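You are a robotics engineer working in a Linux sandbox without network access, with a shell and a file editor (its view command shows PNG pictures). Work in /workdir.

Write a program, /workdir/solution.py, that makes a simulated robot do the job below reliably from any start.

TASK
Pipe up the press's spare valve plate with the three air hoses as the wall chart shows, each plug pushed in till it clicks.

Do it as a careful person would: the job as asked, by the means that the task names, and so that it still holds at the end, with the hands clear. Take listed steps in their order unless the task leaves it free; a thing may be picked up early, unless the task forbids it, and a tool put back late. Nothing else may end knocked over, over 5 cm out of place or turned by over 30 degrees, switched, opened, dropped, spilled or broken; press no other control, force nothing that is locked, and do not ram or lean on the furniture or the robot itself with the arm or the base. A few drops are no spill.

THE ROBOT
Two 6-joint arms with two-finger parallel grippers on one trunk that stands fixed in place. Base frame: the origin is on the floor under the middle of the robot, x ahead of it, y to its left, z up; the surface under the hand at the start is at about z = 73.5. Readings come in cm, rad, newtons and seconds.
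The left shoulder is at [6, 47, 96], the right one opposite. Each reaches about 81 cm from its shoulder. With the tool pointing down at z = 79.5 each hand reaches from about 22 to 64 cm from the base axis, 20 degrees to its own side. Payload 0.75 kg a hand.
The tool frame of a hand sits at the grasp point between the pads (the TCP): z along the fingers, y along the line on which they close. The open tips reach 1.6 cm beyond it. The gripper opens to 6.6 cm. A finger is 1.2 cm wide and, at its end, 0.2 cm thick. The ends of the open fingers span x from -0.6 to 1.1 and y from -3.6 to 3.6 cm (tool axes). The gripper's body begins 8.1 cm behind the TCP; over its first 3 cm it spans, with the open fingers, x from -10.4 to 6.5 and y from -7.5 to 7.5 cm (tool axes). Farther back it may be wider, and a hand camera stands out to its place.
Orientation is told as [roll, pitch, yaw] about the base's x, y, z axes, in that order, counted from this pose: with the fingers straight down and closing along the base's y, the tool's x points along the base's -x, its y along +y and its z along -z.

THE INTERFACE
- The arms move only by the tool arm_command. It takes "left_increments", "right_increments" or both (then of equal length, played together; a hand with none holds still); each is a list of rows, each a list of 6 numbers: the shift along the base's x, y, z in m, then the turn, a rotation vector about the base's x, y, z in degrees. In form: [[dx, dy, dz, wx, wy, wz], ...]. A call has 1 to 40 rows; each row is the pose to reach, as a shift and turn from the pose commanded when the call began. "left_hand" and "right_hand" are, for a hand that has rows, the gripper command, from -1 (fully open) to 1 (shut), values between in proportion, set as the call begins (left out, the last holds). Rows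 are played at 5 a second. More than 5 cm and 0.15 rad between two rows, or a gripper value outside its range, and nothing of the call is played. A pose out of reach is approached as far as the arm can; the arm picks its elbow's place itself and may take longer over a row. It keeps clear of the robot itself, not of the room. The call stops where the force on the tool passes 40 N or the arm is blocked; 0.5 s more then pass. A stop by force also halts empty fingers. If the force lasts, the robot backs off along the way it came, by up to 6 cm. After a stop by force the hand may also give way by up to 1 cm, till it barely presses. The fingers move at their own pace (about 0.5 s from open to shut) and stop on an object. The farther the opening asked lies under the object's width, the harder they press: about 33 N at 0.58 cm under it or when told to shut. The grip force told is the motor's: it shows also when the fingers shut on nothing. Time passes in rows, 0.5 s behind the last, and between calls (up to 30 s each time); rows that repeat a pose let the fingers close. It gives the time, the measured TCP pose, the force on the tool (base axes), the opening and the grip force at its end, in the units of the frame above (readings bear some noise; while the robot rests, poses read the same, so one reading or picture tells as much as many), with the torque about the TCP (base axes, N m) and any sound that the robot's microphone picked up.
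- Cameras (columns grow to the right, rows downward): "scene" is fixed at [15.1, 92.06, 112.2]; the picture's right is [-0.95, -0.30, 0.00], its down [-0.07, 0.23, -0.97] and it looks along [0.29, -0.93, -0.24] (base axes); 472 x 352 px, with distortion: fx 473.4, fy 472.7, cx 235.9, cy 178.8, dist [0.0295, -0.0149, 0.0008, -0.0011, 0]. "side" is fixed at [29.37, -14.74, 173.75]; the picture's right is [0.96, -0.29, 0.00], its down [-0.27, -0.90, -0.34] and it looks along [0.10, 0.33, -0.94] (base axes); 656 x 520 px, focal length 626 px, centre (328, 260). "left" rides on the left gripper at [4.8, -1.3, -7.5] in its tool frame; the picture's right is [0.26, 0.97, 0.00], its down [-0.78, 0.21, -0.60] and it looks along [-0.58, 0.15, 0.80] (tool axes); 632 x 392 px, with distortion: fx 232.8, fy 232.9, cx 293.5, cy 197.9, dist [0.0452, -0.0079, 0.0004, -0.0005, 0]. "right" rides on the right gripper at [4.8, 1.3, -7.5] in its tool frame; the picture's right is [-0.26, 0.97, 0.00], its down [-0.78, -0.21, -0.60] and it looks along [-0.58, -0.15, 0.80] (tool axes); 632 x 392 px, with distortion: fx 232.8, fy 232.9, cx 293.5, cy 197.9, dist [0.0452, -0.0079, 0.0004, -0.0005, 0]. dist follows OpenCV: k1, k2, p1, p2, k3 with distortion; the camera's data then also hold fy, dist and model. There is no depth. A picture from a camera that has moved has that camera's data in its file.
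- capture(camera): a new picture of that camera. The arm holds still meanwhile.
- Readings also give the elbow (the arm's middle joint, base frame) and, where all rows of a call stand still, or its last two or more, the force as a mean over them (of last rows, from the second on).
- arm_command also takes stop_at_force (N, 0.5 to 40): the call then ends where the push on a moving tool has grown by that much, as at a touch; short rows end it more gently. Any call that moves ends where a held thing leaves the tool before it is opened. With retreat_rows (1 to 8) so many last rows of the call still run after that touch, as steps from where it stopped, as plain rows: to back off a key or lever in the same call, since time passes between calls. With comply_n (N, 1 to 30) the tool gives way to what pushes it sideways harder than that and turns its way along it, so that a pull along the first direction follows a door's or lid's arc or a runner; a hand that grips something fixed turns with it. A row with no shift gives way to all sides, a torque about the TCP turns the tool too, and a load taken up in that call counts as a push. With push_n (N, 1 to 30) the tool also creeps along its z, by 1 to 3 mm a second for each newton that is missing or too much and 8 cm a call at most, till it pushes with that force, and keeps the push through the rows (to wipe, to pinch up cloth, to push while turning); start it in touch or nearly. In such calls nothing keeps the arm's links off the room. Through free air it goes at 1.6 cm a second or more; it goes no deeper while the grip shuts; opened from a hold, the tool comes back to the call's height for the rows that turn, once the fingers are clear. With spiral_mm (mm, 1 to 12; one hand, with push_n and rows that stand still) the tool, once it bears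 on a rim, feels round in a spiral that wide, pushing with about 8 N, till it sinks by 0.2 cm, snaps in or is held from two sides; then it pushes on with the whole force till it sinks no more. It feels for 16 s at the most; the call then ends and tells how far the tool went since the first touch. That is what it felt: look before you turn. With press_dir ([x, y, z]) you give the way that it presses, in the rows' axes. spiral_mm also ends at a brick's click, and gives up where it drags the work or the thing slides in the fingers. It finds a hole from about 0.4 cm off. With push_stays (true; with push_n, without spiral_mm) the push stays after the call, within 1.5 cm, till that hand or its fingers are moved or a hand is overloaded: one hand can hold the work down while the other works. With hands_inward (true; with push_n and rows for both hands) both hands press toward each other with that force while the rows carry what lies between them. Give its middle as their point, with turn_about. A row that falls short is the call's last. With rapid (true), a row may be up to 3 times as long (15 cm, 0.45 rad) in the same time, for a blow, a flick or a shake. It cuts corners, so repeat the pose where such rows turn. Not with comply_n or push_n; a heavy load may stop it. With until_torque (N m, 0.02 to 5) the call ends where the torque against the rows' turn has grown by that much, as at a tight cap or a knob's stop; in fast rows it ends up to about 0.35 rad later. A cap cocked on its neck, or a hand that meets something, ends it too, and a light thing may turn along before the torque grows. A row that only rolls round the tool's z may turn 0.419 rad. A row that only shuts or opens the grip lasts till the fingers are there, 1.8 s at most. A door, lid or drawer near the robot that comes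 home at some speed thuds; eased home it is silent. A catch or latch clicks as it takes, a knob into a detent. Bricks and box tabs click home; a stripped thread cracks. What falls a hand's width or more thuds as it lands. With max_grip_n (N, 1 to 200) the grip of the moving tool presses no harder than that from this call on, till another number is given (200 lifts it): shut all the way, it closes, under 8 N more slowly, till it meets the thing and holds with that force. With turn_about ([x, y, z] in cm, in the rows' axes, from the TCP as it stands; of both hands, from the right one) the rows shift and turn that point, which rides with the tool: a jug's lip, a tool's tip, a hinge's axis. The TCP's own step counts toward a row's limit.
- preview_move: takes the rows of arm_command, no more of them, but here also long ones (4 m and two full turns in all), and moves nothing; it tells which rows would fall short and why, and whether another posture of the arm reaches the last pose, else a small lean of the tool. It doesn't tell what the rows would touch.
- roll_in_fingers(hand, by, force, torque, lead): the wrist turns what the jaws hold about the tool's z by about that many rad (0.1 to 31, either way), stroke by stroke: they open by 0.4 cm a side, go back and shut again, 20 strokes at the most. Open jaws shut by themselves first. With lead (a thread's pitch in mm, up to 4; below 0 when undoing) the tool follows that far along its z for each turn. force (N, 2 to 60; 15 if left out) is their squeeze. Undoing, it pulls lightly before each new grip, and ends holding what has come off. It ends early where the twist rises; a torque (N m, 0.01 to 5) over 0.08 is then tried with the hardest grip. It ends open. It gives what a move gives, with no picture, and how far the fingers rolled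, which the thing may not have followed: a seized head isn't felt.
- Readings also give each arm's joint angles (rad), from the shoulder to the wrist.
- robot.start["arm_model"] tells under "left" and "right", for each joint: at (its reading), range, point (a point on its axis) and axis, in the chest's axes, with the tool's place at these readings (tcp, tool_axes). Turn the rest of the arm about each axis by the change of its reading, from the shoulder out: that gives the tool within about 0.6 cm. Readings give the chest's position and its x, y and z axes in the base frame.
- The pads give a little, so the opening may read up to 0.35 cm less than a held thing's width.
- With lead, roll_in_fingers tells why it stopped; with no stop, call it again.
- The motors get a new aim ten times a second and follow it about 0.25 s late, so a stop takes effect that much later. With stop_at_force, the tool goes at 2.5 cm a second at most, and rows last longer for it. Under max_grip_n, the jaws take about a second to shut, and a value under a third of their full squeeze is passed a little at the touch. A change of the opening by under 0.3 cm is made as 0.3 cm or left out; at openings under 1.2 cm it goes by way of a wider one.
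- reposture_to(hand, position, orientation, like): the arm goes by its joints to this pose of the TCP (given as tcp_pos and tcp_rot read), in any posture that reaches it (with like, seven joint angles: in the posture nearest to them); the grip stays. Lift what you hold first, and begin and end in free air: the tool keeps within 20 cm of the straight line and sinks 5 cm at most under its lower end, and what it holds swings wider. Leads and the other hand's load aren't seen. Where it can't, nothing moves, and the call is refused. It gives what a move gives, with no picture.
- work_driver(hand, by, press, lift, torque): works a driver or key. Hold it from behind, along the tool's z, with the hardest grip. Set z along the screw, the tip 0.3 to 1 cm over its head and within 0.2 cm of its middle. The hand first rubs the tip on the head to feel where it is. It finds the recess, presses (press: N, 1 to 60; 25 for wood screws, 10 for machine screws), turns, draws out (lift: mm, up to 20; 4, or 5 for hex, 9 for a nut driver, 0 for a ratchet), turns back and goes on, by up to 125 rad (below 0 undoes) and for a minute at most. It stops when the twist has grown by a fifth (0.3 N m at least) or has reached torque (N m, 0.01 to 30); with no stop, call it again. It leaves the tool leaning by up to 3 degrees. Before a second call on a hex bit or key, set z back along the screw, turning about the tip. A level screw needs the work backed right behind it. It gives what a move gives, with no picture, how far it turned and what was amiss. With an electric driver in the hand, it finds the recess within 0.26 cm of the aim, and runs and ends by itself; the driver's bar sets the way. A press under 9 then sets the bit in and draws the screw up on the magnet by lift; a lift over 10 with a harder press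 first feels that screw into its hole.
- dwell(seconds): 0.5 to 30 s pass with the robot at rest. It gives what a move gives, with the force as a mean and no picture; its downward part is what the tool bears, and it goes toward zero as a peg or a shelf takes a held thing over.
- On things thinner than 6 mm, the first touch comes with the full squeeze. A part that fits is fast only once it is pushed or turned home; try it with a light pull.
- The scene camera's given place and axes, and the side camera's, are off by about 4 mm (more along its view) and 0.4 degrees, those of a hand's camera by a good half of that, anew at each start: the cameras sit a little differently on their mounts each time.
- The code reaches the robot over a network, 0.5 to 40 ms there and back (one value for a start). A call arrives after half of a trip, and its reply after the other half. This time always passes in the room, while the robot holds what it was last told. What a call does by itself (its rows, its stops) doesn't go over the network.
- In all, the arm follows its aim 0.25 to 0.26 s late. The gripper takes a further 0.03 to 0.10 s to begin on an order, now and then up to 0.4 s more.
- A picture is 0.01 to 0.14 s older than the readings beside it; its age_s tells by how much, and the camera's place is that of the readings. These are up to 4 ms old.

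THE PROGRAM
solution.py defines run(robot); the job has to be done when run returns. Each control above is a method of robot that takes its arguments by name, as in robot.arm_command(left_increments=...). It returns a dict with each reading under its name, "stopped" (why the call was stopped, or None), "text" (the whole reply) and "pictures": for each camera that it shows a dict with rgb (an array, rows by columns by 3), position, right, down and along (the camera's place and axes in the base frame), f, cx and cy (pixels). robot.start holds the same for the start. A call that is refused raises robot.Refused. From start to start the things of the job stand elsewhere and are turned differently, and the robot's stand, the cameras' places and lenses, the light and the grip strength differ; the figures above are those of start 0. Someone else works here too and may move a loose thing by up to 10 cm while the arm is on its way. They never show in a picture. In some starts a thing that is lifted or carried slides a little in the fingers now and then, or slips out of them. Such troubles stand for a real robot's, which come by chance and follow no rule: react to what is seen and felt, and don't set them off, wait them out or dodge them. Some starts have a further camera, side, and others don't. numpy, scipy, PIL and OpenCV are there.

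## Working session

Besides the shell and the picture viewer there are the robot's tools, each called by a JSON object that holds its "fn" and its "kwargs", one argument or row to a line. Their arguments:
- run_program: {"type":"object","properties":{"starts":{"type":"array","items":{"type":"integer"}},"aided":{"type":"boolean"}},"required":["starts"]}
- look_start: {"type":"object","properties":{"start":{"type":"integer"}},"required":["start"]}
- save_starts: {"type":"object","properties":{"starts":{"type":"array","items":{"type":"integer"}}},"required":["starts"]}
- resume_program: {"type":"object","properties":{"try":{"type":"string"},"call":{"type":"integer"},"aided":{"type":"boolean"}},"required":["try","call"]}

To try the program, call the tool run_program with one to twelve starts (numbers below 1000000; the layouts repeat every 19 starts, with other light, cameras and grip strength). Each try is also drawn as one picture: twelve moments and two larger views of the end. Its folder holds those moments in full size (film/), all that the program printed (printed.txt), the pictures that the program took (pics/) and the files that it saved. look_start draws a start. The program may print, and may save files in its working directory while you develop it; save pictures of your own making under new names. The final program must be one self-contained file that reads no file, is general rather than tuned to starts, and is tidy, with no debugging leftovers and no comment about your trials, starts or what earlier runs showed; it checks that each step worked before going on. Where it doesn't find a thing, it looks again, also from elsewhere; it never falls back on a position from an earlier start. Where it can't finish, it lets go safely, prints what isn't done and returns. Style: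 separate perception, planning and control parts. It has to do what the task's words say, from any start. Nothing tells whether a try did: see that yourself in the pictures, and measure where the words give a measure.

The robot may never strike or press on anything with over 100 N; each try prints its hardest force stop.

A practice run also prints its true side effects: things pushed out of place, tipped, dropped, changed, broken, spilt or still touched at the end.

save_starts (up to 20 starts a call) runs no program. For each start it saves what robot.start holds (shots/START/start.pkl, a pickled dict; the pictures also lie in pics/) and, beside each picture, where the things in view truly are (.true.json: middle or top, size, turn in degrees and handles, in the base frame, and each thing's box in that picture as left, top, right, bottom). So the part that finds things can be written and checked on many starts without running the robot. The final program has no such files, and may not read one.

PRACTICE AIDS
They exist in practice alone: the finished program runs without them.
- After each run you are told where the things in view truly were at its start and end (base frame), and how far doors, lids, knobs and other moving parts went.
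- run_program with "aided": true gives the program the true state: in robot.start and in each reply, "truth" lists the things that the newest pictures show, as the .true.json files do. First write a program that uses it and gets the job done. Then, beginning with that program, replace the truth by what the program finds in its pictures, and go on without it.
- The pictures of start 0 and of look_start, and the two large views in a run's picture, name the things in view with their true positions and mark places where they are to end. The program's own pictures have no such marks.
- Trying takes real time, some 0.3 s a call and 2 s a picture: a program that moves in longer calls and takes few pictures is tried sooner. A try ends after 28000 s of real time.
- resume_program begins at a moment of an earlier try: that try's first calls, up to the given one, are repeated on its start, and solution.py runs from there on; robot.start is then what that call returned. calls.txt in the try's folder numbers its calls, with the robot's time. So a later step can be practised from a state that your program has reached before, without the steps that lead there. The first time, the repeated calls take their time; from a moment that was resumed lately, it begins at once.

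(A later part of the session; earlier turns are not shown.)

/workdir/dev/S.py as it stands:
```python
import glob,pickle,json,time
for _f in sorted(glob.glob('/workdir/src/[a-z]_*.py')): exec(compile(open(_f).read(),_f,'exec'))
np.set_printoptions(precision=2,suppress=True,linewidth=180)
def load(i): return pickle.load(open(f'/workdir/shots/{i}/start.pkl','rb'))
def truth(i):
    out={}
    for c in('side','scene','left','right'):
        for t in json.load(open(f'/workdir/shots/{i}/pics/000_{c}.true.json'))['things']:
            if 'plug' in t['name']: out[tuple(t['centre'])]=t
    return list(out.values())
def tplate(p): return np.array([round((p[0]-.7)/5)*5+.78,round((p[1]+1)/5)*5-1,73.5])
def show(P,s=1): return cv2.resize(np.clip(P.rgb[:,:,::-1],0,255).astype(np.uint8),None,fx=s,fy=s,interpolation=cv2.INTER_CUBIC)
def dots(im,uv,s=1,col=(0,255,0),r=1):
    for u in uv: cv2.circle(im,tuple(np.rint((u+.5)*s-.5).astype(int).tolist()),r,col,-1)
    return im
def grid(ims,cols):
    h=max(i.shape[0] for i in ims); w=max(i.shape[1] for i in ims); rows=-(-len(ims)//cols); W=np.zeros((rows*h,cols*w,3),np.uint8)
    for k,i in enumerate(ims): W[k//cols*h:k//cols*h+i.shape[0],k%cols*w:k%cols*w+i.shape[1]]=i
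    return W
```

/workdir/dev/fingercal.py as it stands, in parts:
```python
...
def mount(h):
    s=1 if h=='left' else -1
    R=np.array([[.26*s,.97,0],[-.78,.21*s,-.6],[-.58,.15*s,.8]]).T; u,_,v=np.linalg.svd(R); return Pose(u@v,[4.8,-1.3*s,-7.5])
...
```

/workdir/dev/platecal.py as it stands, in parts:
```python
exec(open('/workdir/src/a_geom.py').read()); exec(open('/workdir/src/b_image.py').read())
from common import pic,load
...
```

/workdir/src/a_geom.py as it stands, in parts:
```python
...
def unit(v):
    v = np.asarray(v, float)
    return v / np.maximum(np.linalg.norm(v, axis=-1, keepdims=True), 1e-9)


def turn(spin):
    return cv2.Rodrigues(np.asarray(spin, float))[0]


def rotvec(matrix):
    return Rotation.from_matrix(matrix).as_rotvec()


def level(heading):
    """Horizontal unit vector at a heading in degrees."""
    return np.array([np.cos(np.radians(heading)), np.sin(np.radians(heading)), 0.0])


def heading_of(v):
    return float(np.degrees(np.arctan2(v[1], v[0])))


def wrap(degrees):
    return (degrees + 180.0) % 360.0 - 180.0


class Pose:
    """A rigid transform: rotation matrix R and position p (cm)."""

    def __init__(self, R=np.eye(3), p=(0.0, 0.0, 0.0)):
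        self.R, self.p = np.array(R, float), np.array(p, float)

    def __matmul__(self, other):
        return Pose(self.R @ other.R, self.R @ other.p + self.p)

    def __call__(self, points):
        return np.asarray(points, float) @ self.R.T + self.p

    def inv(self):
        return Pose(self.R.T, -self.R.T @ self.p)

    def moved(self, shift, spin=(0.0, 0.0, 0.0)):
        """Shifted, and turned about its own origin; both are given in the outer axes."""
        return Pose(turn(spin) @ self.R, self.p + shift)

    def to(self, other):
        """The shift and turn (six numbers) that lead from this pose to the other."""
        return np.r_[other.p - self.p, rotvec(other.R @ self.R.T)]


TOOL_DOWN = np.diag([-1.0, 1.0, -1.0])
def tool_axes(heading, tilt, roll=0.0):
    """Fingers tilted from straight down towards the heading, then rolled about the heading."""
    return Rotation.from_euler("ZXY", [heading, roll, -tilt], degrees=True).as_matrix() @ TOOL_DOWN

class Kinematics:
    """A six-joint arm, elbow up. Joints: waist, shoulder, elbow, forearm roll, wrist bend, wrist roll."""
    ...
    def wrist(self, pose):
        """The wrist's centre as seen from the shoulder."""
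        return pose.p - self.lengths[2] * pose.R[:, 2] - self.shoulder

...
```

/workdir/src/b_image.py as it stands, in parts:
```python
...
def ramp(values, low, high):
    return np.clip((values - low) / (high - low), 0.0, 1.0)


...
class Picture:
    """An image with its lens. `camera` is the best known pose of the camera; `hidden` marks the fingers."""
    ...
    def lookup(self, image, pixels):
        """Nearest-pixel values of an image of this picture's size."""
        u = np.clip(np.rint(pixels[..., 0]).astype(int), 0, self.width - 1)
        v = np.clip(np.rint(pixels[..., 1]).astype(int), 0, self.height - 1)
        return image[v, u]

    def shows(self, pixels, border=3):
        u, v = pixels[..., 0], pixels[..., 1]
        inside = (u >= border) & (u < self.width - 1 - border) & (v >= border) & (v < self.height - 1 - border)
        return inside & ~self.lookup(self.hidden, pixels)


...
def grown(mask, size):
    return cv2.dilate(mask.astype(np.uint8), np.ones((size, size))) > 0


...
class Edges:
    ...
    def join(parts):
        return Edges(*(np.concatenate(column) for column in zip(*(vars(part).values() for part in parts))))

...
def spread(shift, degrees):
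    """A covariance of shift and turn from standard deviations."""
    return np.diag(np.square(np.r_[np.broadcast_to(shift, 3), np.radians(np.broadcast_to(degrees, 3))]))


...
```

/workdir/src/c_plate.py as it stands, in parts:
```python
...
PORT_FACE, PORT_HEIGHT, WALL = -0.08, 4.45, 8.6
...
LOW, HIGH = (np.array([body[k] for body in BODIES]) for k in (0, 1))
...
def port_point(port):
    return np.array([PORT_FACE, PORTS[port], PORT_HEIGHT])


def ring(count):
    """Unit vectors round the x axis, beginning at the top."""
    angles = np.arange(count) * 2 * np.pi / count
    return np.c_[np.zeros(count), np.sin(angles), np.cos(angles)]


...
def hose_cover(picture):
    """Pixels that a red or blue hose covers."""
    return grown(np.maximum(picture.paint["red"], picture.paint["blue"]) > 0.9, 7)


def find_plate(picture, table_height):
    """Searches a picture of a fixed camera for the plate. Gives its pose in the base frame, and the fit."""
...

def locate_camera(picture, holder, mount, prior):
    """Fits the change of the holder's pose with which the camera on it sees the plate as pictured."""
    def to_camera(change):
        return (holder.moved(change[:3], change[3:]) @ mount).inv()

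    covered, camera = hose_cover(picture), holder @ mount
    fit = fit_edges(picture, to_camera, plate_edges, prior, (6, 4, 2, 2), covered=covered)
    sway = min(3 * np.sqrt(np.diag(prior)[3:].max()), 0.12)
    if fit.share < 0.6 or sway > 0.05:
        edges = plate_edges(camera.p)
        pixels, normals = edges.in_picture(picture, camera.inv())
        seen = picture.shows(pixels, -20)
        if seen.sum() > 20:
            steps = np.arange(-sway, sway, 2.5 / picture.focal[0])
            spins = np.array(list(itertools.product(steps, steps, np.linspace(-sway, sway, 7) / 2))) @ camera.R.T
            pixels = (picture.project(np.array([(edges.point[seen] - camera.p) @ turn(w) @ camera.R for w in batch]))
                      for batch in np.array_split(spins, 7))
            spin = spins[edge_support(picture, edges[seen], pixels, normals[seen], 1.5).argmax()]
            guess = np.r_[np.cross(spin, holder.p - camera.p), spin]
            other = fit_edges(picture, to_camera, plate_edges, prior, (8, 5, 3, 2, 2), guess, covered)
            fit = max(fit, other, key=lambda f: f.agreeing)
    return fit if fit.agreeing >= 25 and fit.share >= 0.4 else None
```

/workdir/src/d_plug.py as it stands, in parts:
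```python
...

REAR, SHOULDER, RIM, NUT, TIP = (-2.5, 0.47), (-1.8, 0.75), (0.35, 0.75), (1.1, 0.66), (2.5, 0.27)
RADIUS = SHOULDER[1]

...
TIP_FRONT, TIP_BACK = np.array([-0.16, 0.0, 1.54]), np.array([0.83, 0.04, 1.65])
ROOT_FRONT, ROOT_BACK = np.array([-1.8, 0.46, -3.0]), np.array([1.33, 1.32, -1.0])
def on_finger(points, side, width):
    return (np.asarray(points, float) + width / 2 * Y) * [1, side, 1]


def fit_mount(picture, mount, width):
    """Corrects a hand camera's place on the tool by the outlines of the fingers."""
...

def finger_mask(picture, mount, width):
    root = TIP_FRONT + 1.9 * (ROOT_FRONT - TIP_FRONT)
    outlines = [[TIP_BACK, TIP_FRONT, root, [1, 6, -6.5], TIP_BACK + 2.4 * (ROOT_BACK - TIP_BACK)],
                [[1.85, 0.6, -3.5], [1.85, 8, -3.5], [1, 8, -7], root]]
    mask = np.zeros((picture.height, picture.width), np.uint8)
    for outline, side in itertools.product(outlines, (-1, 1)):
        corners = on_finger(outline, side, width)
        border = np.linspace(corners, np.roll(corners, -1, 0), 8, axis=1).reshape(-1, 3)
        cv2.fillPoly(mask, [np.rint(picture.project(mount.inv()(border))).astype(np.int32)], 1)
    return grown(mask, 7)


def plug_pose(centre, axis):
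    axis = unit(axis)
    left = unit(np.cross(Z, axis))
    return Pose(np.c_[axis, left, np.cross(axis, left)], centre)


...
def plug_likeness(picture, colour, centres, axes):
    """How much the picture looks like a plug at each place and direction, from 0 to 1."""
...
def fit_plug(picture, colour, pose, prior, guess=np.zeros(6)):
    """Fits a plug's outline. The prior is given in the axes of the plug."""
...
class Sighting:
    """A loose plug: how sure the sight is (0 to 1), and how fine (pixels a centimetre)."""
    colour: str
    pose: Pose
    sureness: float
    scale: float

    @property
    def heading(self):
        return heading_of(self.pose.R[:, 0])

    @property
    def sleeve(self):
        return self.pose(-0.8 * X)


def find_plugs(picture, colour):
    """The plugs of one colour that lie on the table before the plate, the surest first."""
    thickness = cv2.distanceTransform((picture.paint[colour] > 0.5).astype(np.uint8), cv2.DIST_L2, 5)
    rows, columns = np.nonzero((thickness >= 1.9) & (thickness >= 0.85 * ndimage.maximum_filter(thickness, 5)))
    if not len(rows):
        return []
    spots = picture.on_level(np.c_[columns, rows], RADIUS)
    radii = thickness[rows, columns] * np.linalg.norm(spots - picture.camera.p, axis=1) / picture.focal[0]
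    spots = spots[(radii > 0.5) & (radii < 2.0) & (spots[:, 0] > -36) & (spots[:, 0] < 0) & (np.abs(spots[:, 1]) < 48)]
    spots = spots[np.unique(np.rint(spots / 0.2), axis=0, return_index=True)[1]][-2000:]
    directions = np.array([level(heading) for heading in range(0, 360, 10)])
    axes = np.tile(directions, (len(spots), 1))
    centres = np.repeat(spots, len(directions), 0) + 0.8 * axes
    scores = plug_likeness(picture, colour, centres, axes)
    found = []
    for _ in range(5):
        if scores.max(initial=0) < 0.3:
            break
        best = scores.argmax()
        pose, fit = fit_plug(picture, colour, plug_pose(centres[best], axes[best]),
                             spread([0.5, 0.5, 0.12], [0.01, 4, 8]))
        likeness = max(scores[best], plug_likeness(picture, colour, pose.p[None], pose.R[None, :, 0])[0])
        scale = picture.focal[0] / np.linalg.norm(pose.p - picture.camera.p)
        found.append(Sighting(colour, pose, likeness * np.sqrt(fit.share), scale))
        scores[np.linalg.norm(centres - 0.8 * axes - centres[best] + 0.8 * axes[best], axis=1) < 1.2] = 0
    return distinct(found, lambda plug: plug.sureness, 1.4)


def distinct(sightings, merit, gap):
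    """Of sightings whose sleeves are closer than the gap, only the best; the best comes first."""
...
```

View /workdir/v/a.png

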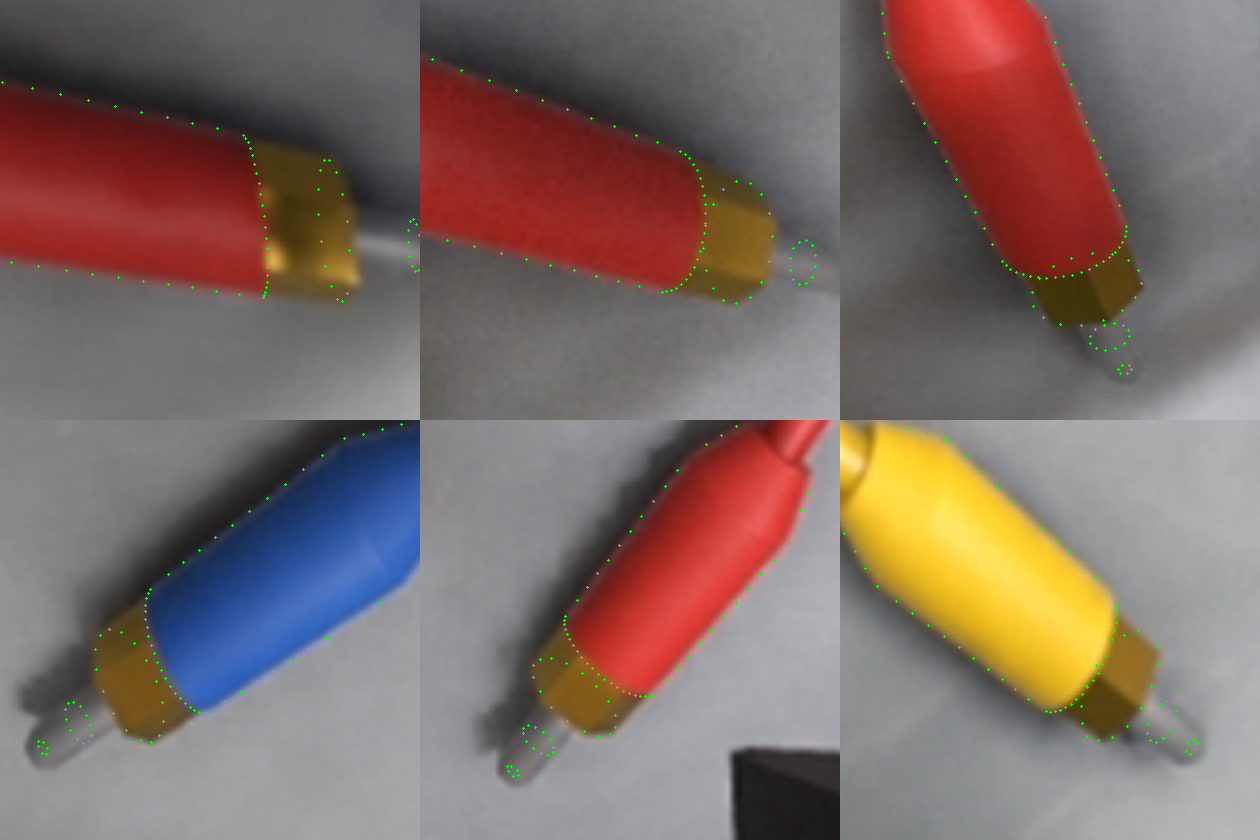

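```bash
cd /workdir; python - <<'E'
s=open('src/d_plug.py').read()
s=s.replace('REAR, SHOULDER, RIM, NUT, TIP = (-2.5, 0.47), (-1.8, 0.75), (0.35, 0.75), (1.1, 0.66), (2.5, 0.27)\nRADIUS = SHOULDER[1]',
 'REAR, SHOULDER, RIM = (-2.48, 0.47), (-1.85, 0.75), (0.35, 0.75)\nRADIUS, NUT_END, TIP_END = 0.75, 1.1, 2.55')
s=s.replace('def finger_mask(picture, mount, width):','def finger_mask(picture, mount, width, sides=(-1, 1)):').replace('itertools.product(outlines, (-1, 1))','itertools.product(outlines, sides)')
s+='''def find_held(picture, colour, expected):
    """The pose of the plug between the fingers, which may have slid or swung in them; None if none shows."""
    prior = spread([0.6, 0.04, 0.6], [0.01, 10, 1.5])
    changes = np.array([[along, 0, up, 0, swing, 0] for along in np.arange(-1.8, 1.9, 0.2)
                        for up in np.arange(-0.8, 1.3, 0.2) for swing in np.radians(np.arange(-30, 31, 5))])
    axes = np.c_[np.cos(changes[:, 4]), np.zeros(len(changes)), -np.sin(changes[:, 4])] @ expected.R.T
    scores = plug_likeness(picture, colour, expected(changes[:, :3]), axes)
    scores *= np.exp(-0.01 * np.sum(changes ** 2 / np.diag(prior), 1))
    fits = [fit_plug(picture, colour, expected, prior, guess) for guess in (np.zeros(6), changes[scores.argmax()])]
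    pose, fit = max(fits, key=lambda result: result[1].agreeing)
    return pose if fit.agreeing >= 22 and fit.share >= 0.55 else None


def plug_cover(picture, poses):
    """Pixels that plugs at these poses cover."""
    mask = np.zeros((picture.height, picture.width), np.uint8)
    hull = np.concatenate([place * X + radius * ring(10) for place, radius in
                           ((-4.0, 0.6), (SHOULDER[0], 0.85), (NUT_END, 0.85), (TIP_END, 0.35))])
    for pose in poses:
        if np.all(picture.camera.inv()(pose(hull))[:, 2] > 1):
            cv2.fillConvexPoly(mask, cv2.convexHull(np.rint(picture.pixels(pose(hull))).astype(np.int32)), 1)
    return grown(mask, 5)


def crowding(picture, spot, opening, thickness):
    """The share of the fingers' way about a spot (a pose on a plug or hose) that hoses or plugs take up."""
    across = np.arange(thickness / 2 + 0.3, opening / 2 + 0.55, 0.15)
    points = np.array([[along, side * y, 0] for along in np.arange(-0.8, 0.81, 0.2) for y in across for side in (-1, 1)])
    pixels = picture.pixels(spot(points) * [1, 1, 0] + 0.45 * Z)
    paint = np.max([picture.lookup(image, pixels) for image in picture.paint.values()], 0)
    return float(np.mean(picture.shows(pixels) * ramp(paint, 0.5, 0.9)))


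'''
s=s.replace('''    sureness: float
    scale: float
''','''    sureness: float
    scale: float
    picture: Picture
''').replace('np.sqrt(fit.share), scale))','np.sqrt(fit.share), scale, picture))')
open('src/d_plug.py','w').write(s)
s=open('src/c_plate.py').read()
s=s.replace('''def locate_camera(picture, holder, mount, prior):''','''def locate_camera(picture, holder, mount, prior, covered):''').replace('''    covered, camera = hose_cover(picture), holder @ mount
''','''    camera = holder @ mount
''')
open('src/c_plate.py','w').write(s)
E
cat > src/e_plan.py <<'E'
# ======================================================================================
# Planning
# ======================================================================================

GRIP_PLACE = -0.75  # where along a plug the pads take it
TILTS = (15, 20, 25, 30, 35, 40)
LOOK_BACK = 10.0  # how far behind its grasp the hand stops to look


def hand_points(width):
    """Points on the outside of the fingers and of the gripper's body, in the tool frame."""
    finger = [TIP_FRONT, TIP_BACK + 0.2 * Y, ROOT_BACK, ROOT_FRONT, [-1.0, 1.2, -1.0], [1.85, 2.5, -3.5],
              [-2.4, 0.6, -4.5], [-2.4, 3.0, -4.5], [1.85, 3.4, -5.5], [-2.6, 3.4, -7.0]]
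    body = itertools.product(np.linspace(-10.4, 6.5, 9), np.linspace(-7.5, 7.5, 7), (-8.1, -11.1))
    return np.concatenate([on_finger(finger, -1, width), on_finger(finger, 1, width), list(body)])


def clearance(tool, width):
    """The least distance from the hand to the plate and the wall, and from its body to the table."""
    points = tool(hand_points(width))
    outside = np.maximum(LOW - points[:, None], points[:, None] - HIGH)
    gaps = np.linalg.norm(np.maximum(outside, 0), axis=2) + np.minimum(outside.max(2), 0)
    return min(gaps.min(), WALL - 1 - points[:, 0].max(), points[20:, 2].min() - 1.5)


def grasp_pose(spot, heading, tilt):
    """The tool with its pads on both sides of a spot, and its fingertips on the table."""
    axes = tool_axes(heading, tilt)
    depth = -min((axes @ corner)[2] for corner in (TIP_FRONT, TIP_BACK))
    pads = (spot[2] - depth) * Z + level(heading) * (np.tan(np.radians(tilt)) * (depth - spot[2])
                                                    - 0.2 / np.cos(np.radians(tilt)))
    return Pose(axes, spot - pads)


def backed(tool, distance):
    return tool.moved(-distance * tool.R[:, 2])


def port_pose(port, roll, depth, lift=0.0):
    """A plug in line with a port, with its tip that deep in it."""
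    return Pose(turn(np.radians(roll) * X), port_point(port) + (depth - TIP_END) * X + lift * Z)


HOME_DEPTH = TIP_END - NUT_END


def nominal_hold(tilt):
    """A plug's pose in the tool frame after a faultless grasp."""
    plug = Pose(p=RADIUS * Z)
    return grasp_pose(plug(GRIP_PLACE * X), 0, tilt).inv() @ plug


def plan_insertion(arm, port, hold):
    """The cost of bringing a plug that is held so into a port, and the best roll about its axis."""
    def cost(roll):
        start, end = (port_pose(port, roll, *place) @ hold.inv() for place in ((-3.0, 2.5), (HOME_DEPTH, 0.0)))
        blocked = np.inf if clearance(end, 1.5) < 0.25 else 0.0
        return 0.5 * arm.strain(start) + 1.5 * arm.strain(end) + (roll / 15) ** 2 + blocked

    return min((cost(roll), roll) for roll in range(-30, 31, 5))


def pick_cost(arm, spot, heading, tilt):
    tool = grasp_pose(spot, heading, tilt)
    if min(clearance(tool, 3.3), clearance(backed(tool, 5), 3.3)) < 0.6:
        return np.inf
    return 0.6 * arm.strain(tool) + 0.3 * arm.strain(backed(tool, LOOK_BACK)) + 0.1 * arm.strain(tool.moved(6 * Z))


@dataclass
class Grasp:
    """A way to take a plug: the tool's tilt, and by how much its heading differs from the plug's."""
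    cost: float
    arm: object
    tilt: float
    skew: float


def plan_direct(arms, plug, port):
    """The best grasp with which one arm can both take the plug and push it into the port."""
    options = []
    for arm, tilt in itertools.product(arms, TILTS):
        insertion = arm.insertion_cost(port, tilt) + ((tilt - 22) / 14) ** 2
        for skew in (0, -12, 12) if insertion < np.inf else ():
            cost = insertion + pick_cost(arm, plug(GRIP_PLACE * X), heading_of(plug.R[:, 0]) + skew, tilt)
            options.append(Grasp(cost + abs(skew) / 8, arm, tilt, skew))
    best = min(options, key=lambda grasp: grasp.cost, default=None)
    return best if best and best.cost < np.inf else None


E
cat > src/f_arm.py <<'E'
# ======================================================================================
# Control: one arm
# ======================================================================================

class Calibration:
    """Where the tool truly is at given joint readings, learnt from sights of the plate (a Kalman filter).

    The state holds joint offsets, a shift of the whole arm, and a small error that fades as the tool travels.
    """
    LOCAL = spread(0.08, 0.35)

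    def __init__(self, kinematics, to_work):
        self.kinematics, self.to_work = kinematics, to_work
        self.state = np.zeros(15)
        offsets = np.radians([0.7, 0.7, 0.8, 2.2, 2.2, 2.2])
        self.covariance = block_diag(np.diag(offsets ** 2), 0.7 ** 2 * np.eye(3), self.LOCAL)

    def pose(self, joints):
        offsets, shift, local = np.split(self.state, [6, 9])
        return (self.to_work @ self.kinematics.pose(joints + offsets)).moved(shift + local[:3], local[3:])

    def joints(self, pose):
        offsets, shift, local = np.split(self.state, [6, 9])
        return self.kinematics.joints(self.to_work.inv() @ pose.moved(-shift - local[:3], -local[3:])) - offsets

    def jacobian(self, joints):
        return block_diag(self.to_work.R, self.to_work.R) @ self.kinematics.jacobian(joints + self.state[:6])

    def travelled(self, distance):
        fade = np.r_[np.ones(9), np.full(6, np.exp(-distance / 6 - 0.1))]
        self.state *= fade
        self.covariance *= np.outer(fade, fade)
        self.covariance[9:, 9:] += (1 - fade[-1] ** 2) * self.LOCAL

    def update(self, joints, measure):
        """`measure` takes the covariance of the tool's pose and gives a Fit of it, or None."""
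        effect = np.c_[self.jacobian(joints), np.eye(6, 3), np.eye(6)]
        prior = effect @ self.covariance @ effect.T + spread(0.02, 0.08)
        fit = measure(prior)
        if fit:
            gain = self.covariance @ effect.T @ np.linalg.inv(prior)
            self.state += gain @ fit.change
            self.covariance -= gain @ (prior - fit.covariance) @ gain.T
        return fit


def between(start, end, shift, spin):
    """Poses on the straight way to the end, in steps of at most so many cm and rad."""
    way = start.to(end)
    count = int(np.ceil(max(np.linalg.norm(way[:3]) / shift, np.linalg.norm(way[3:]) / spin, 1e-6)))
    return [start.moved(*np.split(way * (k + 1) / count, 2)) for k in range(count)]


class Arm:
    """Moves one arm in the work frame. `lag` is how far each joint's command lies beyond the joint."""
    PLAY = np.radians([0.12, 0.85, 0.3, 0.1, 0.12, 0.1])  # the lag that friction holds
    GIVE = np.radians([0.37, 0.22, 0.145, 1.5, 0.25, 1.5]) / 100  # lag for each N cm of load
    FULL_OPENING = 6.6

    def __init__(self, robot, name, to_work):
        self.robot, self.name, self.side = robot, name, 1 if name == "left" else -1
        self.kinematics = Kinematics(robot.start["arm_model"][name], np.array(robot.start["chest position"]))
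        self.calibration = Calibration(self.kinematics, to_work)
        self.lag = np.zeros(6)
        self.read(robot.start)
        picture = Picture(robot.start["pictures"][name])
        self.reported_mount = self.mount = self.kinematics.pose(self.joints).inv() @ picture.reported
        fit = fit_mount(picture, self.mount, self.width)
        if fit.share > 0.6:
            self.mount = self.mount.moved(fit.change[:3], fit.change[3:])
        self.insertion_cost = cache(lambda port, tilt: plan_insertion(self, port, nominal_hold(tilt))[0])

    @property
    def pose(self):
        return self.calibration.pose(self.joints)

    def strain(self, pose):
        """How awkward a pose is for this arm; infinite where it is out of reach."""
        reach = np.linalg.norm(self.kinematics.wrist(self.calibration.to_work.inv() @ pose))
        _, _, _, roll, bend, spin = self.calibration.joints(pose)
        if not (20 < reach < 58.3 and 0.22 < bend < 2.1 and abs(roll) < 2.1 and abs(spin) < 2.9):
            return np.inf
        return sum(max(0, excess) ** 2 for excess in ((reach - 52) / 4, (0.55 - bend) / 0.2, (abs(roll) - 1.2) / 0.5))

    def read(self, reply):
        axes = Rotation.from_euler("xyz", reply[self.name + "_tcp_rot"]).as_matrix() @ TOOL_DOWN
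        self.joints = self.kinematics.joints(Pose(axes, reply[self.name + "_tcp_pos"]))
        self.force = self.calibration.to_work.R @ reply[self.name + "_force"]
        self.width = reply[self.name + "_width"]
        self.stopped = reply["stopped"]
        self.heard = str(reply.get("heard") or "")

    def look(self, plugs=(), hold=None):
        """Takes a picture and learns from the plate in it where the hand is. Plugs may cover the plate."""
        picture = Picture(self.robot.capture(camera=self.name)["pictures"][self.name])
        joints = self.kinematics.joints(picture.reported @ self.reported_mount.inv())
        self.lag, self.joints = self.lag - wrap_angles(joints - self.joints), joints
        picture.hidden = finger_mask(picture, self.mount, self.width)
        picture.camera = self.pose @ self.mount
        covered = hose_cover(picture) | plug_cover(picture, [*plugs, self.pose @ hold] if hold else plugs)
        self.fit = self.calibration.update(
            joints, lambda prior: locate_camera(picture, self.pose, self.mount, prior, covered))
        picture.camera = self.pose @ self.mount
        return picture

    def command(self, aims, **options):
        """Plays a list of joint commands, and comes to rest at the last."""
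        before, origin = self.pose, self.kinematics.pose(self.joints + self.lag)
        poses = [origin]
        for aim in aims:
            poses += between(poses[-1], self.kinematics.pose(aim), 4.5, 0.14)
        poses = poses[1:] + poses[-1:] * 2
        for first in range(0, len(poses), 40):
            ways = [origin.to(pose) for pose in poses[first:first + 40]]
            rows = [[*(way[:3] / 100), *np.degrees(way[3:])] for way in ways]
            self.read(self.robot.arm_command(**{self.name + "_increments": np.array(rows).tolist()}, **options))
            origin = poses[first + len(rows) - 1]
            if self.stopped:
                break
        self.lag = np.zeros(6) if self.stopped else wrap_angles(aims[-1] - self.joints)
        self.calibration.travelled(np.linalg.norm(before.to(self.pose) * [1, 1, 1, 10, 10, 10]))
        return not self.stopped

    def move(self, *goals, pace=2.5, contact=False, **options):
        """Goes through the poses on straight lines, taking up each joint's play where it turns back."""
        poses = [self.pose]
        for goal in goals:
            poses += between(poses[-1], goal, pace, 0.035 * pace)
        aims, previous, play = [], self.joints, np.clip(self.lag, -self.PLAY, self.PLAY)
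        for pose in poses[1:]:
            joints = self.calibration.joints(pose)
            play = np.clip(play + 10 * wrap_angles(joints - previous), -self.PLAY, self.PLAY)
            aims.append(joints + play)
            previous = joints
        start = self.joints
        done = self.command(aims, **options)
        if done and not contact:
            moved = np.abs(wrap_angles(self.joints - start)) > np.radians(0.25)
            self.lag = np.where(moved & (np.abs(play) >= self.PLAY), play, np.clip(self.lag, -self.PLAY, self.PLAY))
        return done

    def yielding(self, force, point):
        """The lag with which the arm presses with this force at a point on the tool."""
        wrench = np.r_[force, np.cross(point - self.pose.p, force)]
        return self.GIVE * (self.calibration.jacobian(self.joints).T @ wrench)

    def press(self, point, *forces):
        """Adds each of the forces in turn to what the tool presses with now."""
        return self.command([self.joints + self.lag + self.yielding(force, point) for force in forces])

    def grip_option(self, opening):
        return {self.name + "_hand": float(np.clip(1 - 2 * opening / self.FULL_OPENING, -1, 1))}

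    def grip(self, opening):
        return self.command([self.joints + self.lag] * 2, **self.grip_option(opening))


E
python - <<'E'
s=open('/workdir/src/a_geom.py').read()
s=s.replace('''

class Pose:''','''

def wrap_angles(radians):
    return (radians + np.pi) % (2 * np.pi) - np.pi


class Pose:''',1)
open('/workdir/src/a_geom.py','w').write(s)
E
cd dev; cat > u6.py <<'E'
from S import *
class R: pass
for i in range(19):
    r=R(); r.start=load(i); d=[d for d in pickle.load(open('/tmp/ds.pkl','rb')) if d['i']==i][0] if i==0 else None
    if i==0: DS=pickle.load(open('/tmp/ds.pkl','rb'))
    off=[d for d in DS if d['i']==i][0]['off']; arms=[Arm(r,h,Pose(p=off).inv()) for h in('left','right')]; o=f'{i} {off[:2]}'
    for col,ports in(('red',('OUT','P')),('blue',('A','CAP')),('yellow',('B','ROD'))):
        T=sorted([t for t in truth(i) if col in t['name']],key=lambda t:-t['centre'][1])
        for t,port in zip(T,ports):
            g=plan_direct(arms,plug_pose(t['centre']-off,level(t['yaw']+90)),port)
            o+=f' | {port} '+(f'{g.arm.name[0]} {g.cost:4.1f} t{g.tilt} s{g.skew:3d} r{plan_insertion(g.arm,port,nominal_hold(g.tilt))[1]:3d}' if g else '----')
    print(o)
print(nominal_hold(25).inv().p, nominal_hold(25)(GRIP_PLACE*X))
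E
python u6.py
```

```text
0 [55.78 14.  ] | OUT l  0.3 t15 s  0 r  0 | P l  0.0 t20 s  0 r  0 | A l  0.0 t25 s  0 r  0 | CAP l  0.9 t30 s  0 r-10 | B ---- | ROD r  2.2 t25 s  0 r 15
1 [55.78  9.  ] | OUT l  0.2 t20 s  0 r  0 | P l  0.0 t20 s  0 r  0 | A l  1.7 t15 s  0 r  0 | CAP l  3.1 t30 s  0 r-15 | B l  0.2 t25 s  0 r -5 | ROD r  0.4 t25 s  0 r  5
2 [50.78 14.  ] | OUT l  1.4 t15 s  0 r  0 | P l  0.4 t15 s  0 r  0 | A l  1.7 t15 s  0 r  0 | CAP ---- | B l  1.6 t15 s  0 r  0 | ROD r  1.0 t20 s  0 r 10
3 [55.78 19.  ] | OUT l  0.3 t15 s  0 r  0 | P l  0.1 t20 s  0 r  0 | A l  1.1 t20 s  0 r  0 | CAP l  0.3 t25 s  0 r -5 | B l  0.0 t20 s  0 r  0 | ROD r  4.1 t30 s  0 r 20
4 [50.78  9.  ] | OUT l  0.2 t20 s  0 r  5 | P l  0.2 t25 s  0 r  0 | A l  3.1 t15 s-12 r  0 | CAP l  3.9 t15 s  0 r-15 | B l  0.6 t30 s  0 r  0 | ROD r  0.0 t20 s  0 r  0
5 [55.78  9.  ] | OUT l  0.1 t20 s  0 r  0 | P l  0.0 t20 s  0 r  0 | A l  0.0 t20 s  0 r  0 | CAP l  2.6 t35 s  0 r-15 | B ---- | ROD r  0.9 t20 s  0 r 10
6 [50.78  9.  ] | OUT l  0.3 t20 s  0 r  5 | P l  0.0 t20 s  0 r  0 | A l  3.4 t15 s 12 r  0 | CAP l  3.0 t25 s  0 r-10 | B r 10.1 t35 s  0 r 30 | ROD r  0.6 t15 s  0 r  5
7 [45.78  9.  ] | OUT l  0.4 t15 s  0 r  5 | P l  0.0 t20 s  0 r  0 | A l  0.0 t20 s  0 r  0 | CAP l  0.3 t25 s  0 r -5 | B l  0.9 t20 s  0 r  0 | ROD r  0.3 t15 s  0 r  0
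8 [50.78 14.  ] | OUT l  0.4 t15 s  0 r  0 | P l  0.1 t20 s  0 r  0 | A l  1.8 t15 s  0 r  0 | CAP l  1.8 t15 s  0 r-10 | B l  0.0 t20 s  0 r  0 | ROD r  1.4 t30 s  0 r  5
9 [55.78 14.  ] | OUT l  0.2 t20 s  0 r  5 | P l  0.0 t20 s  0 r  0 | A l  1.5 t20 s  0 r  0 | CAP l  1.0 t30 s  0 r-10 | B l  0.5 t30 s  0 r  0 | ROD r  1.4 t30 s  0 r 10
10 [55.78 14.  ] | OUT l  0.2 t20 s  0 r  5 | P l  0.0 t20 s  0 r  0 | A l  3.0 t15 s 12 r  0 | CAP l  2.2 t25 s  0 r-10 | B l  0.6 t25 s  0 r  0 | ROD r  1.4 t30 s  0 r 10
11 [50.78  9.  ] | OUT l  0.2 t20 s  0 r  5 | P l  0.1 t25 s  0 r  0 | A l  0.0 t25 s  0 r  0 | CAP l  1.0 t30 s  0 r-10 | B l  0.0 t20 s  0 r  0 | ROD r  1.2 t15 s  0 r  5
12 [50.78 14.  ] | OUT l  0.8 t15 s  0 r  0 | P l  0.3 t15 s  0 r  0 | A l  1.9 t15 s  0 r  0 | CAP ---- | B l  0.0 t20 s  0 r  0 | ROD r  0.4 t25 s  0 r  5
13 [50.78 14.  ] | OUT l  0.7 t15 s  0 r  0 | P l  0.1 t20 s  0 r  0 | A ---- | CAP l  3.9 t15 s 12 r-10 | B l  0.0 t20 s  0 r  0 | ROD r  0.4 t25 s  0 r  5
14 [50.78  4.  ] | OUT l  0.3 t25 s  0 r  5 | P l  4.5 t40 s-12 r  0 | A l  0.5 t20 s  0 r  0 | CAP l  3.1 t30 s  0 r-20 | B l  3.8 t35 s-12 r  0 | ROD r  0.0 t20 s  0 r  0
15 [50.78  9.  ] | OUT l  0.2 t20 s  0 r  5 | P l  0.0 t20 s  0 r  0 | A l  3.3 t15 s 12 r  0 | CAP l  2.4 t25 s  0 r-10 | B l  1.5 t15 s  0 r  0 | ROD r  0.4 t15 s  0 r  5
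16 [55.78  9.  ] | OUT l  0.1 t20 s  0 r  0 | P l  0.0 t20 s  0 r  0 | A l  1.8 t15 s  0 r  0 | CAP l  3.3 t30 s  0 r-15 | B l  0.9 t30 s  0 r  0 | ROD r  0.3 t25 s  0 r  5
17 [55.78 14.  ] | OUT l  0.2 t20 s  0 r  5 | P l  0.0 t20 s  0 r  0 | A l  0.6 t25 s  0 r  0 | CAP l  0.9 t30 s  0 r-10 | B l  0.0 t20 s  0 r  0 | ROD r  1.8 t35 s  0 r 10
18 [55.78  9.  ] | OUT l  0.2 t20 s  0 r  0 | P l  0.0 t20 s  0 r  0 | A l  0.6 t15 s  0 r  0 | CAP l  2.6 t35 s  0 r-15 | B l  2.2 t30 s  0 r  0 | ROD r  0.4 t25 s  0 r  5
[-1.04  0.    1.1 ] [0.2  0.   1.12]
```

```bash
cd /workdir; cat > src/g_job.py <<'E'
# ======================================================================================
# Control: taking, carrying and pushing home a plug
# ======================================================================================

class Setback(Exception):
    """A step did not work out; the hand is empty or has to be emptied, and the job goes on afresh."""


class Hand:
    """The skills of one arm. `seated` lists the poses of the plugs that are home."""

    def __init__(self, arm, seated):
        self.arm, self.seated = arm, seated
        self.colour = self.hold = None

    def look(self):
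        picture = self.arm.look(self.seated, self.hold)
        picture.hidden |= plug_cover(picture, self.seated)
        return picture

    def go(self, *goals, **options):
        if not self.arm.move(*goals, **options):
            raise Setback(f"the {self.arm.name} arm was stopped: {self.arm.stopped}")

    def sight(self, plug, within):
        """Finds a plug anew from where the hand is."""
        found = [other for other in find_plugs(self.look(), plug.colour)
                 if other.sureness > 0.3 and np.linalg.norm(other.sleeve - plug.sleeve) < within]
        if not found:
            raise Setback(f"the {plug.colour} plug is not where it was seen")
        return max(found, key=lambda other: other.sureness - 0.1 * np.linalg.norm(other.sleeve - plug.sleeve))

    def pick(self, plug, grasp):
        arm = self.arm

        def target(place=GRIP_PLACE):
            tool = grasp_pose(plug.pose(place * X), plug.heading + grasp.skew, grasp.tilt)
            if arm.strain(tool, slack=True) == np.inf:
                raise Setback(f"the {plug.colour} plug lies out of reach")
            return tool

        self.go(backed(target(), LOOK_BACK), **arm.grip_option(3.4))
        plug = self.sight(plug, 4.0)
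        self.go(backed(target(), 5.0))
        plug = self.sight(plug, 2.0)
        _, opening, place = min(
            (crowding(plug.picture, plug.pose @ Pose(p=place * X), opening, 2 * RADIUS)
             + 0.03 * (3.4 - opening) + 0.05 * abs(place - GRIP_PLACE), opening, place)
            for opening in (3.4, 2.8, 2.3) for place in GRIP_PLACE + np.array([-0.5, -0.25, 0, 0.25, 0.5]))
        self.go(backed(target(place), 2.2), pace=1.5, **arm.grip_option(opening))
        plug = self.sight(plug, 1.0)
        tool = target(place)
        self.go(tool.moved(-0.1 * Z), pace=1.0, contact=True)
        miss = arm.pose.to(tool)[:3]
        if miss[2] < -0.12:
            self.go(tool.moved(-0.1 * Z), pace=1.0, contact=True)
        self.colour, self.hold = plug.colour, centred(arm.pose.inv() @ plug.pose)
        arm.grip(0.0)
        self.check_grip()
        self.go(arm.pose.moved(2.5 * Z), pace=1.2)
        self.check_hold()

    def check_grip(self):
        if not 1.1 < self.arm.width < 1.6:
            raise Setback(f"the fingers do not hold the {self.colour} plug alone")

    def check_hold(self):
        """Looks where the hand is, and how the plug sits in it."""
        self.check_grip()
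        for _ in range(2):
            picture = self.arm.look(self.seated, self.hold)
            picture.camera = self.arm.mount
            picture.hidden = finger_mask(picture, self.arm.mount, self.arm.width, (-self.arm.side,))
            hold = find_held(picture, self.colour, self.hold)
            if hold:
                self.hold = centred(hold, exactly=False)
                return
        raise Setback(f"the {self.colour} plug does not show between the fingers")

    def tip_from(self, port):
        return (self.arm.pose @ self.hold)(TIP_END * X) - port_point(port)

    def bring(self, port, roll, depth, lift=0.0, **options):
        self.go(port_pose(port, roll, depth, lift) @ self.hold.inv(), **options)

    def insert(self, port):
        arm = self.arm
        cost, roll = plan_insertion(arm, port, self.hold)
        if cost == np.inf:
            raise Setback(f"the {self.colour} plug sits badly in the fingers")
        self.go(arm.pose.moved((7.5 - (arm.pose @ self.hold).p[2]) * Z))
        self.bring(port, roll, -4.5, 2.8)
        self.check_hold()
        for attempt in range(3):
            self.line_up(port, roll)
            if self.enter(port, roll) and self.push_home(port):
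                return self.let_go()
            self.draw_back(port, roll)
        raise Setback(f"the {self.colour} plug did not click into {port}")

    def line_up(self, port, roll):
        """Creeps up to the port, looking after each step."""
        for depth, lift in ((-2.6, 0.8), (-1.7, 0.0), (-1.0, 0.0), (-0.55, 0.0)):
            self.bring(port, roll, depth, lift, pace=1.0)
            self.check_hold()
        for _ in range(4):
            tip = self.tip_from(port)
            if np.hypot(*tip[1:]) < 0.12:
                break
            self.bring(port, roll, min(tip[0] + 0.12, -0.2), pace=1.0)
            self.check_hold()

    def enter(self, port, roll):
        for depth in (0.05, 0.5):
            self.bring(port, roll, depth, pace=0.3, contact=True)
        for _ in range(3):
            if self.tip_from(port)[0] > 0.3:
                return True
            self.arm.press(port_point(port), 2.5 * X)
        return self.tip_from(port)[0] > 0.3

    def push_home(self, port):
        """Pushes harder step by step, giving way to what presses sideways, till the plug clicks."""
        arm, point = self.arm, port_point(port)
        for step in range(20):
            load = -arm.force[0]
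            more = np.clip(30 - load, -3, 5) * X + 0.4 * arm.force * [0, 1, 1]
            sway = [] if load < 24 else list((2 + step / 4) * ring(8))
            arm.press(point, 0.5 * more, more, *(more + side for side in sway), more)
            if "snap" in arm.heard:
                return True
            if arm.stopped:
                return False
        return False

    def draw_back(self, port, roll):
        self.arm.command([self.arm.joints])
        self.go(self.arm.pose.moved(-1.6 * X), pace=0.4)
        self.bring(port, roll, -3.5, 1.2, pace=1.0)
        self.check_hold()

    def let_go(self):
        arm = self.arm
        arm.command([arm.joints])
        arm.grip(2.8)
        self.colour = self.hold = None
        arm.move(backed(arm.pose, 3.5), backed(arm.pose, 6.0).moved(4 * Z), pace=1.5)

    def put_down(self, place=None):
        """Lays what the fingers hold on the table, at the given pose of the plug or just below where it is."""
        arm = self.arm
        plug = arm.pose @ self.hold
        if place is None:
            place = plug_pose([min(plug.p[0], -11.0), plug.p[1], RADIUS], plug.R[:, 0] * [1, 1, 0])
        tool = place @ self.hold.inv()
        lowest = tool(hand_points(1.5))[:, 2].min()
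        tool = tool.moved(max(0.1, 0.1 - lowest) * Z)
        height = max(arm.pose.p[2], tool.p[2] + (5.0 if np.linalg.norm(place.p - plug.p) > 3 else 0.0))
        arm.move(arm.pose.moved((height - arm.pose.p[2]) * Z), tool.moved((height - tool.p[2]) * Z))
        arm.move(tool.moved(1.0 * Z), pace=1.5)
        arm.move(tool, pace=1.0, contact=True)
        self.let_go()


def centred(hold, exactly=True):
    """A plug's pose in the tool frame with its y towards the tool's; flat pads also centre and align it."""
    keep = [1, 0 if exactly else 1, 1]
    axis = unit(hold.R[:, 0] * keep)
    up = unit(np.cross(axis, Y * np.sign(hold.R[1, 1])))
    return Pose(np.c_[axis, np.cross(up, axis), up], hold.p * keep)


# ======================================================================================
# The job
# ======================================================================================

class Job:
    def __init__(self, robot):
        self.robot = robot
        self.seated, self.done = [], {}
        plate, _ = find_plate(Picture(robot.start["pictures"]["scene"]), 73.5)
        self.to_work = Pose(turn(Z * rotvec(plate.R)[2]), plate.p).inv()
        self.arms = [Arm(robot, name, self.to_work) for name in ("left", "right")]
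        self.hands = {arm: Hand(arm, self.seated) for arm in self.arms}
        self.chart = {"red": ["OUT", "P"], "blue": ["A", "CAP"], "yellow": ["B", "ROD"]}

    def open_ports(self, colour):
        return [port for port in self.chart[colour] if port not in self.done]

    def hover(self, arm, x, y, z, tilt):
        """Goes to a pose high over the table, or as near to it as is easy for the arm."""
        poses = [Pose(tool_axes(0, tilt), [x, y + arm.side * shift, z]) for shift in range(0, 30, 2)]
        arm.move(next(pose for pose in poses if arm.strain(pose) < 1.5), pace=4.0, **arm.grip_option(6.6))

    def park(self, arm):
        shoulder = self.to_work(arm.kinematics.shoulder)
        self.hover(arm, -22, shoulder[1] - arm.side * 12, 32, 0)

    def survey(self):
        found = []
        for arm, y in zip(self.arms, (13, -16)):
            self.hover(arm, -25, y, 32, 10)
        pictures = [self.hands[arm].look() for arm in self.arms]
        for colour in self.chart:
            seen = [plug for picture in pictures for plug in find_plugs(picture, colour) if plug.sureness > 0.35]
            found += distinct(seen, lambda plug: plug.sureness * np.sqrt(plug.scale), 2.0)[:len(self.open_ports(colour))]
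        return found, pictures

    def choose(self, plugs):
        options = []
        for plug in plugs:
            partners = [other for other in plugs if other.colour == plug.colour and other is not plug]
            crowd = crowding(plug.picture, plug.pose @ Pose(p=GRIP_PLACE * X), 3.0, 2 * RADIUS + 0.3)
            for port in self.open_ports(plug.colour):
                grasp = plan_direct(self.arms, plug.pose, port)
                cost = (grasp.cost if grasp else 12) * 0.5 + 30 * crowd + 5 * (1 - plug.sureness)
                for other in partners:
                    cost += max(0, np.linalg.norm(other.pose.p - port_point(port)) - 24) / 2
                    if (other.pose.p[1] > plug.pose.p[1]) == (port == self.chart[plug.colour][0]):
                        cost += 8
                options.append((cost, plug, port, grasp))
        return min(options, key=lambda option: option[0])[1:]

    def step(self):
        plugs, pictures = self.survey()
        if not plugs:
            raise Setback("no loose plug shows")
        plug, port, grasp = self.choose(plugs)
        place = None
        if grasp is None or grasp.cost > 8:
            grasp, place = plan_shift(self.arms, plug, port, pictures)
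        self.park(next(arm for arm in self.arms if arm is not grasp.arm))
        hand = self.hands[grasp.arm]
        hand.pick(plug, grasp)
        if place:
            return hand.put_down(place)
        hand.insert(port)
        self.done[port] = plug.colour
        self.seated.append(port_pose(port, 0, HOME_DEPTH))

    def run(self):
        for _ in range(14):
            if len(self.done) == len(PORTS):
                break
            try:
                self.step()
            except Setback as setback:
                print(setback)
                for hand in self.hands.values():
                    if hand.hold:
                        hand.put_down()
        for arm in self.arms:
            self.park(arm)
        print("done:", self.done)


def run(robot):
    Job(robot).run()
E
python - <<'E'
s=open('/workdir/src/e_plan.py').read()
s+='''def plan_shift(arms, plug, port, pictures):
    """A grasp and a place to lay a plug down at, from where it can go straight into the port."""
    grasps = [Grasp(pick_cost(arm, plug.pose(GRIP_PLACE * X), plug.heading + skew, tilt) + abs(skew) / 30, arm, tilt, skew)
              for arm in arms for tilt in (0, 15, 30) for skew in (0, 180)]
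    places = [plug_pose([x, y, RADIUS], level(heading)) for x in (-19, -15, -11) for heading in (-25, 0, 25)
              for y in plug.pose.p[1] + np.arange(-18, 19, 3)]
    options = []
    for place in places:
        cost = np.linalg.norm(place.p - plug.pose.p) / 5 + abs(wrap(heading_of(place.R[:, 0]) - plug.heading)) / 60
        cost += max(0, np.linalg.norm(place.p - port_point(port)) - 22) / 3
        cost += 15 * max(crowding(picture, place @ Pose(p=s * X), 6.0, -0.6) for picture in pictures for s in (-1.5, 0.5))
        options.append((cost, place))
    best = (np.inf, None, None)
    for cost, place in sorted(options, key=lambda option: option[0]):
        onward = plan_direct(arms, place, port) if cost < best[0] else None
        for grasp in grasps if onward else ():
            total = cost + onward.cost + grasp.cost
            if total < best[0]:
                total += pick_cost(grasp.arm, place(GRIP_PLACE * X), heading_of(place.R[:, 0]) + grasp.skew, grasp.tilt)
                best = min(best, (total, grasp, place), key=lambda option: option[0])
    return best[1:]


'''
open('/workdir/src/e_plan.py','w').write(s)
s=open('/workdir/src/f_arm.py').read()
s=s.replace('''    def strain(self, pose):
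        """How awkward a pose is for this arm; infinite where it is out of reach."""''','''    def strain(self, pose, slack=False):
        """How awkward a pose is for this arm; infinite where it is out of reach, or nearly so unless with slack."""''')
s=s.replace("if not (20 < reach < 58.3 and 0.22 < bend < 2.1 and abs(roll) < 2.1 and abs(spin) < 2.9):","if not (20 < reach < 58.3 + 1.4 * slack and 0.22 - 0.12 * slack < bend < 2.1\n                and abs(roll) < 2.1 + 0.5 * slack and abs(spin) < 2.8 + 0.2 * slack):")
open('/workdir/src/f_arm.py','w').write(s)
E
cat > dev/debug.py <<'E'


# ---- development hooks
import pickle as _pk, time as _tm, traceback as _tb, builtins as _bi
np.set_printoptions(precision=2,suppress=True,linewidth=200)
_L=[]; _T=[]; _S={'last':None,'n':0,'pic':0,'phase':''}
def _note(*a): _T.append(f"[{_S['n']:3d}] "+' '.join(str(x) for x in a))
def print(*a): _note('PRINT',*a); _bi.print(f"[{_S['n']}]",*a)
class _Rec:
    def __init__(s,r): s.r=r; s.start=r.start; s.Refused=r.Refused; _S['last']=r.start
    def __getattr__(s,k):
        f=getattr(s.r,k)
        def g(**kw):
            _S['n']+=1; out=f(**kw)
            if k=='arm_command': _S['last']=out
            if out.get('stopped') or out.get('heard'): _note('   >>',out.get('stopped'),out.get('heard'))
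            return out
        return g
def _truth(hand):
    T=[t for t in _S['last'].get('truth') or [] if t['name']==f'{hand.colour} hose plug']
    if not T: return None
    p=np.array(_S['last'][hand.arm.name+'_tcp_pos']); t=min(T,key=lambda t:np.linalg.norm(t['centre']-p)); c=np.array(t['centre']); c[2]=(c[2]+np.mean(t['foot_top_z']))/2
    return np.r_[c-_S['off'],wrap(t['yaw']+90),t['tilt']-90]
def _state(hand):
    a=hand.arm; o=f'tcp {a.pose.p} F {a.force} w {a.width}'
    if hand.hold is not None:
        P=a.pose@hand.hold; e=np.r_[P.p,heading_of(P.R[:,0]),np.degrees(np.arcsin(P.R[2,0]))]; o=f'plug {e} F {a.force.round(1)} w {a.width}'; t=_truth(hand)
        if t is not None: o+=f' true {t}'
    return o
def _wrap(cls,name,after=None,before=None):
    f=getattr(cls,name)
    def g(s,*a,**k):
        if before: before(s,*a,**k)
        r=f(s,*a,**k)
        if after: after(s,r,*a,**k)
        return r
    setattr(cls,name,g)
def _job(s,r,*a):
    p=s.to_work.inv().p; _S['off']=np.array([round((p[0]-.7)/5)*5+.78,round((p[1]+1)/5)*5-1,73.5]); _S['job']=s; _note('plate',p)
_wrap(Job,'__init__',_job)
def _look(s,r,*a,**k):
    _L.append(dict(kind='look',n=_S['n'],arm=s.name,cam=(r.camera.R,r.camera.p),mount=(s.mount.R,s.mount.p),width=s.width,fit=s.fit and (s.fit.change,s.fit.agreeing,s.fit.share),truth=_S['last'].get('truth'),off=_S['off'],hold=len(a)>1 and a[1] is not None and (a[1].R,a[1].p),colour=_S['job'].hands[s].colour,seated=[(p.R,p.p) for p in (a[0] if a else [])]))
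    if not s.fit: _note('   no plate fit')
_wrap(Arm,'look',_look)
def _cmd0(s,aims,**k): _S['pre']=(s.joints.copy(),s.lag.copy(),s.force.copy())
def _cmd(s,r,aims,**k):
    h=_S['job'].hands[s]; _L.append(dict(kind='cmd',n=_S['n'],arm=s.name,pre=_S['pre'],aim=aims[-1],joints=s.joints.copy(),force=s.force.copy(),phase=_S['phase'],heard=s.heard,J=s.calibration.jacobian(s.joints),tcp=s.pose.p,truth=_truth(h) if h.colour else None))
_wrap(Arm,'command',_cmd,_cmd0)
_wrap(Arm,'press',lambda s,r,*a:_note('    press',_state(_S['job'].hands[s]),s.heard))
_wrap(Job,'survey',lambda s,r,*a,**k:_note('survey',[(p.colour,p.pose.p[:2].round(1).tolist(),round(p.heading),round(float(p.sureness),2)) for p in r[0]]))
_wrap(Hand,'pick',lambda s,r,*a,**k:_note('  picked',_state(s)),lambda s,p,g,*a,**k:_note('PICK',p.colour,p.pose.p,round(p.heading),g.arm.name,'tilt',g.tilt,'skew',g.skew,'cost %.1f'%g.cost))
_wrap(Hand,'sight',lambda s,r,*a:_note('   sight',r.pose.p,'%.0f'%r.heading,'sure %.2f'%r.sureness,'tcp',s.arm.pose.p,'crowd %.2f'%crowding(r.picture,r.pose@Pose(p=GRIP_PLACE*X),3.4,1.5)))
_wrap(Arm,'grip',lambda s,r,o:_note('   grip',o,'tcp',s.pose.p,'F',s.force,'w',s.width))
_wrap(Hand,'check_hold',lambda s,r,*a:_note('   hold',s.hold.p,'%.1f'%np.degrees(np.arctan2(s.hold.R[2,0],-s.hold.R[0,0])),_state(s),s.arm.fit and s.arm.fit.agreeing))
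def _ph(n): return lambda s,*a,**k:_S.update(phase=n)
_wrap(Hand,'insert',None,lambda s,p:_note('INSERT',p,plan_insertion(s.arm,p,s.hold)))
_wrap(Hand,'enter',lambda s,r,*a:_note('   enter',r,_state(s)),_ph('enter'))
_wrap(Hand,'push_home',lambda s,r,*a:(_note('   home',r),_S.update(phase='')),_ph('push'))
_wrap(Hand,'put_down',None,lambda s,p=None:_note('PUT',p and (p.p,round(heading_of(p.R[:,0])))))
_run=run
def run(robot):
    t=_tm.process_time()
    try: _run(_Rec(robot))
    except Exception: print(_tb.format_exc()[-900:])
    _note('cpu',_tm.process_time()-t)
    open('notes.txt','w').write('\n'.join(_T)+'\n'); _pk.dump(_L,open('log.pkl','wb'))
E
cat > dev/build.sh <<'E'
#!/bin/bash
cd /workdir; cat src/[a-z]_*.py > solution.py
[ "$1" = final ] || cat dev/debug.py >> solution.py
python -m py_compile solution.py
E
chmod +x dev/build.sh; dev/build.sh
```

```text
(no output)
```

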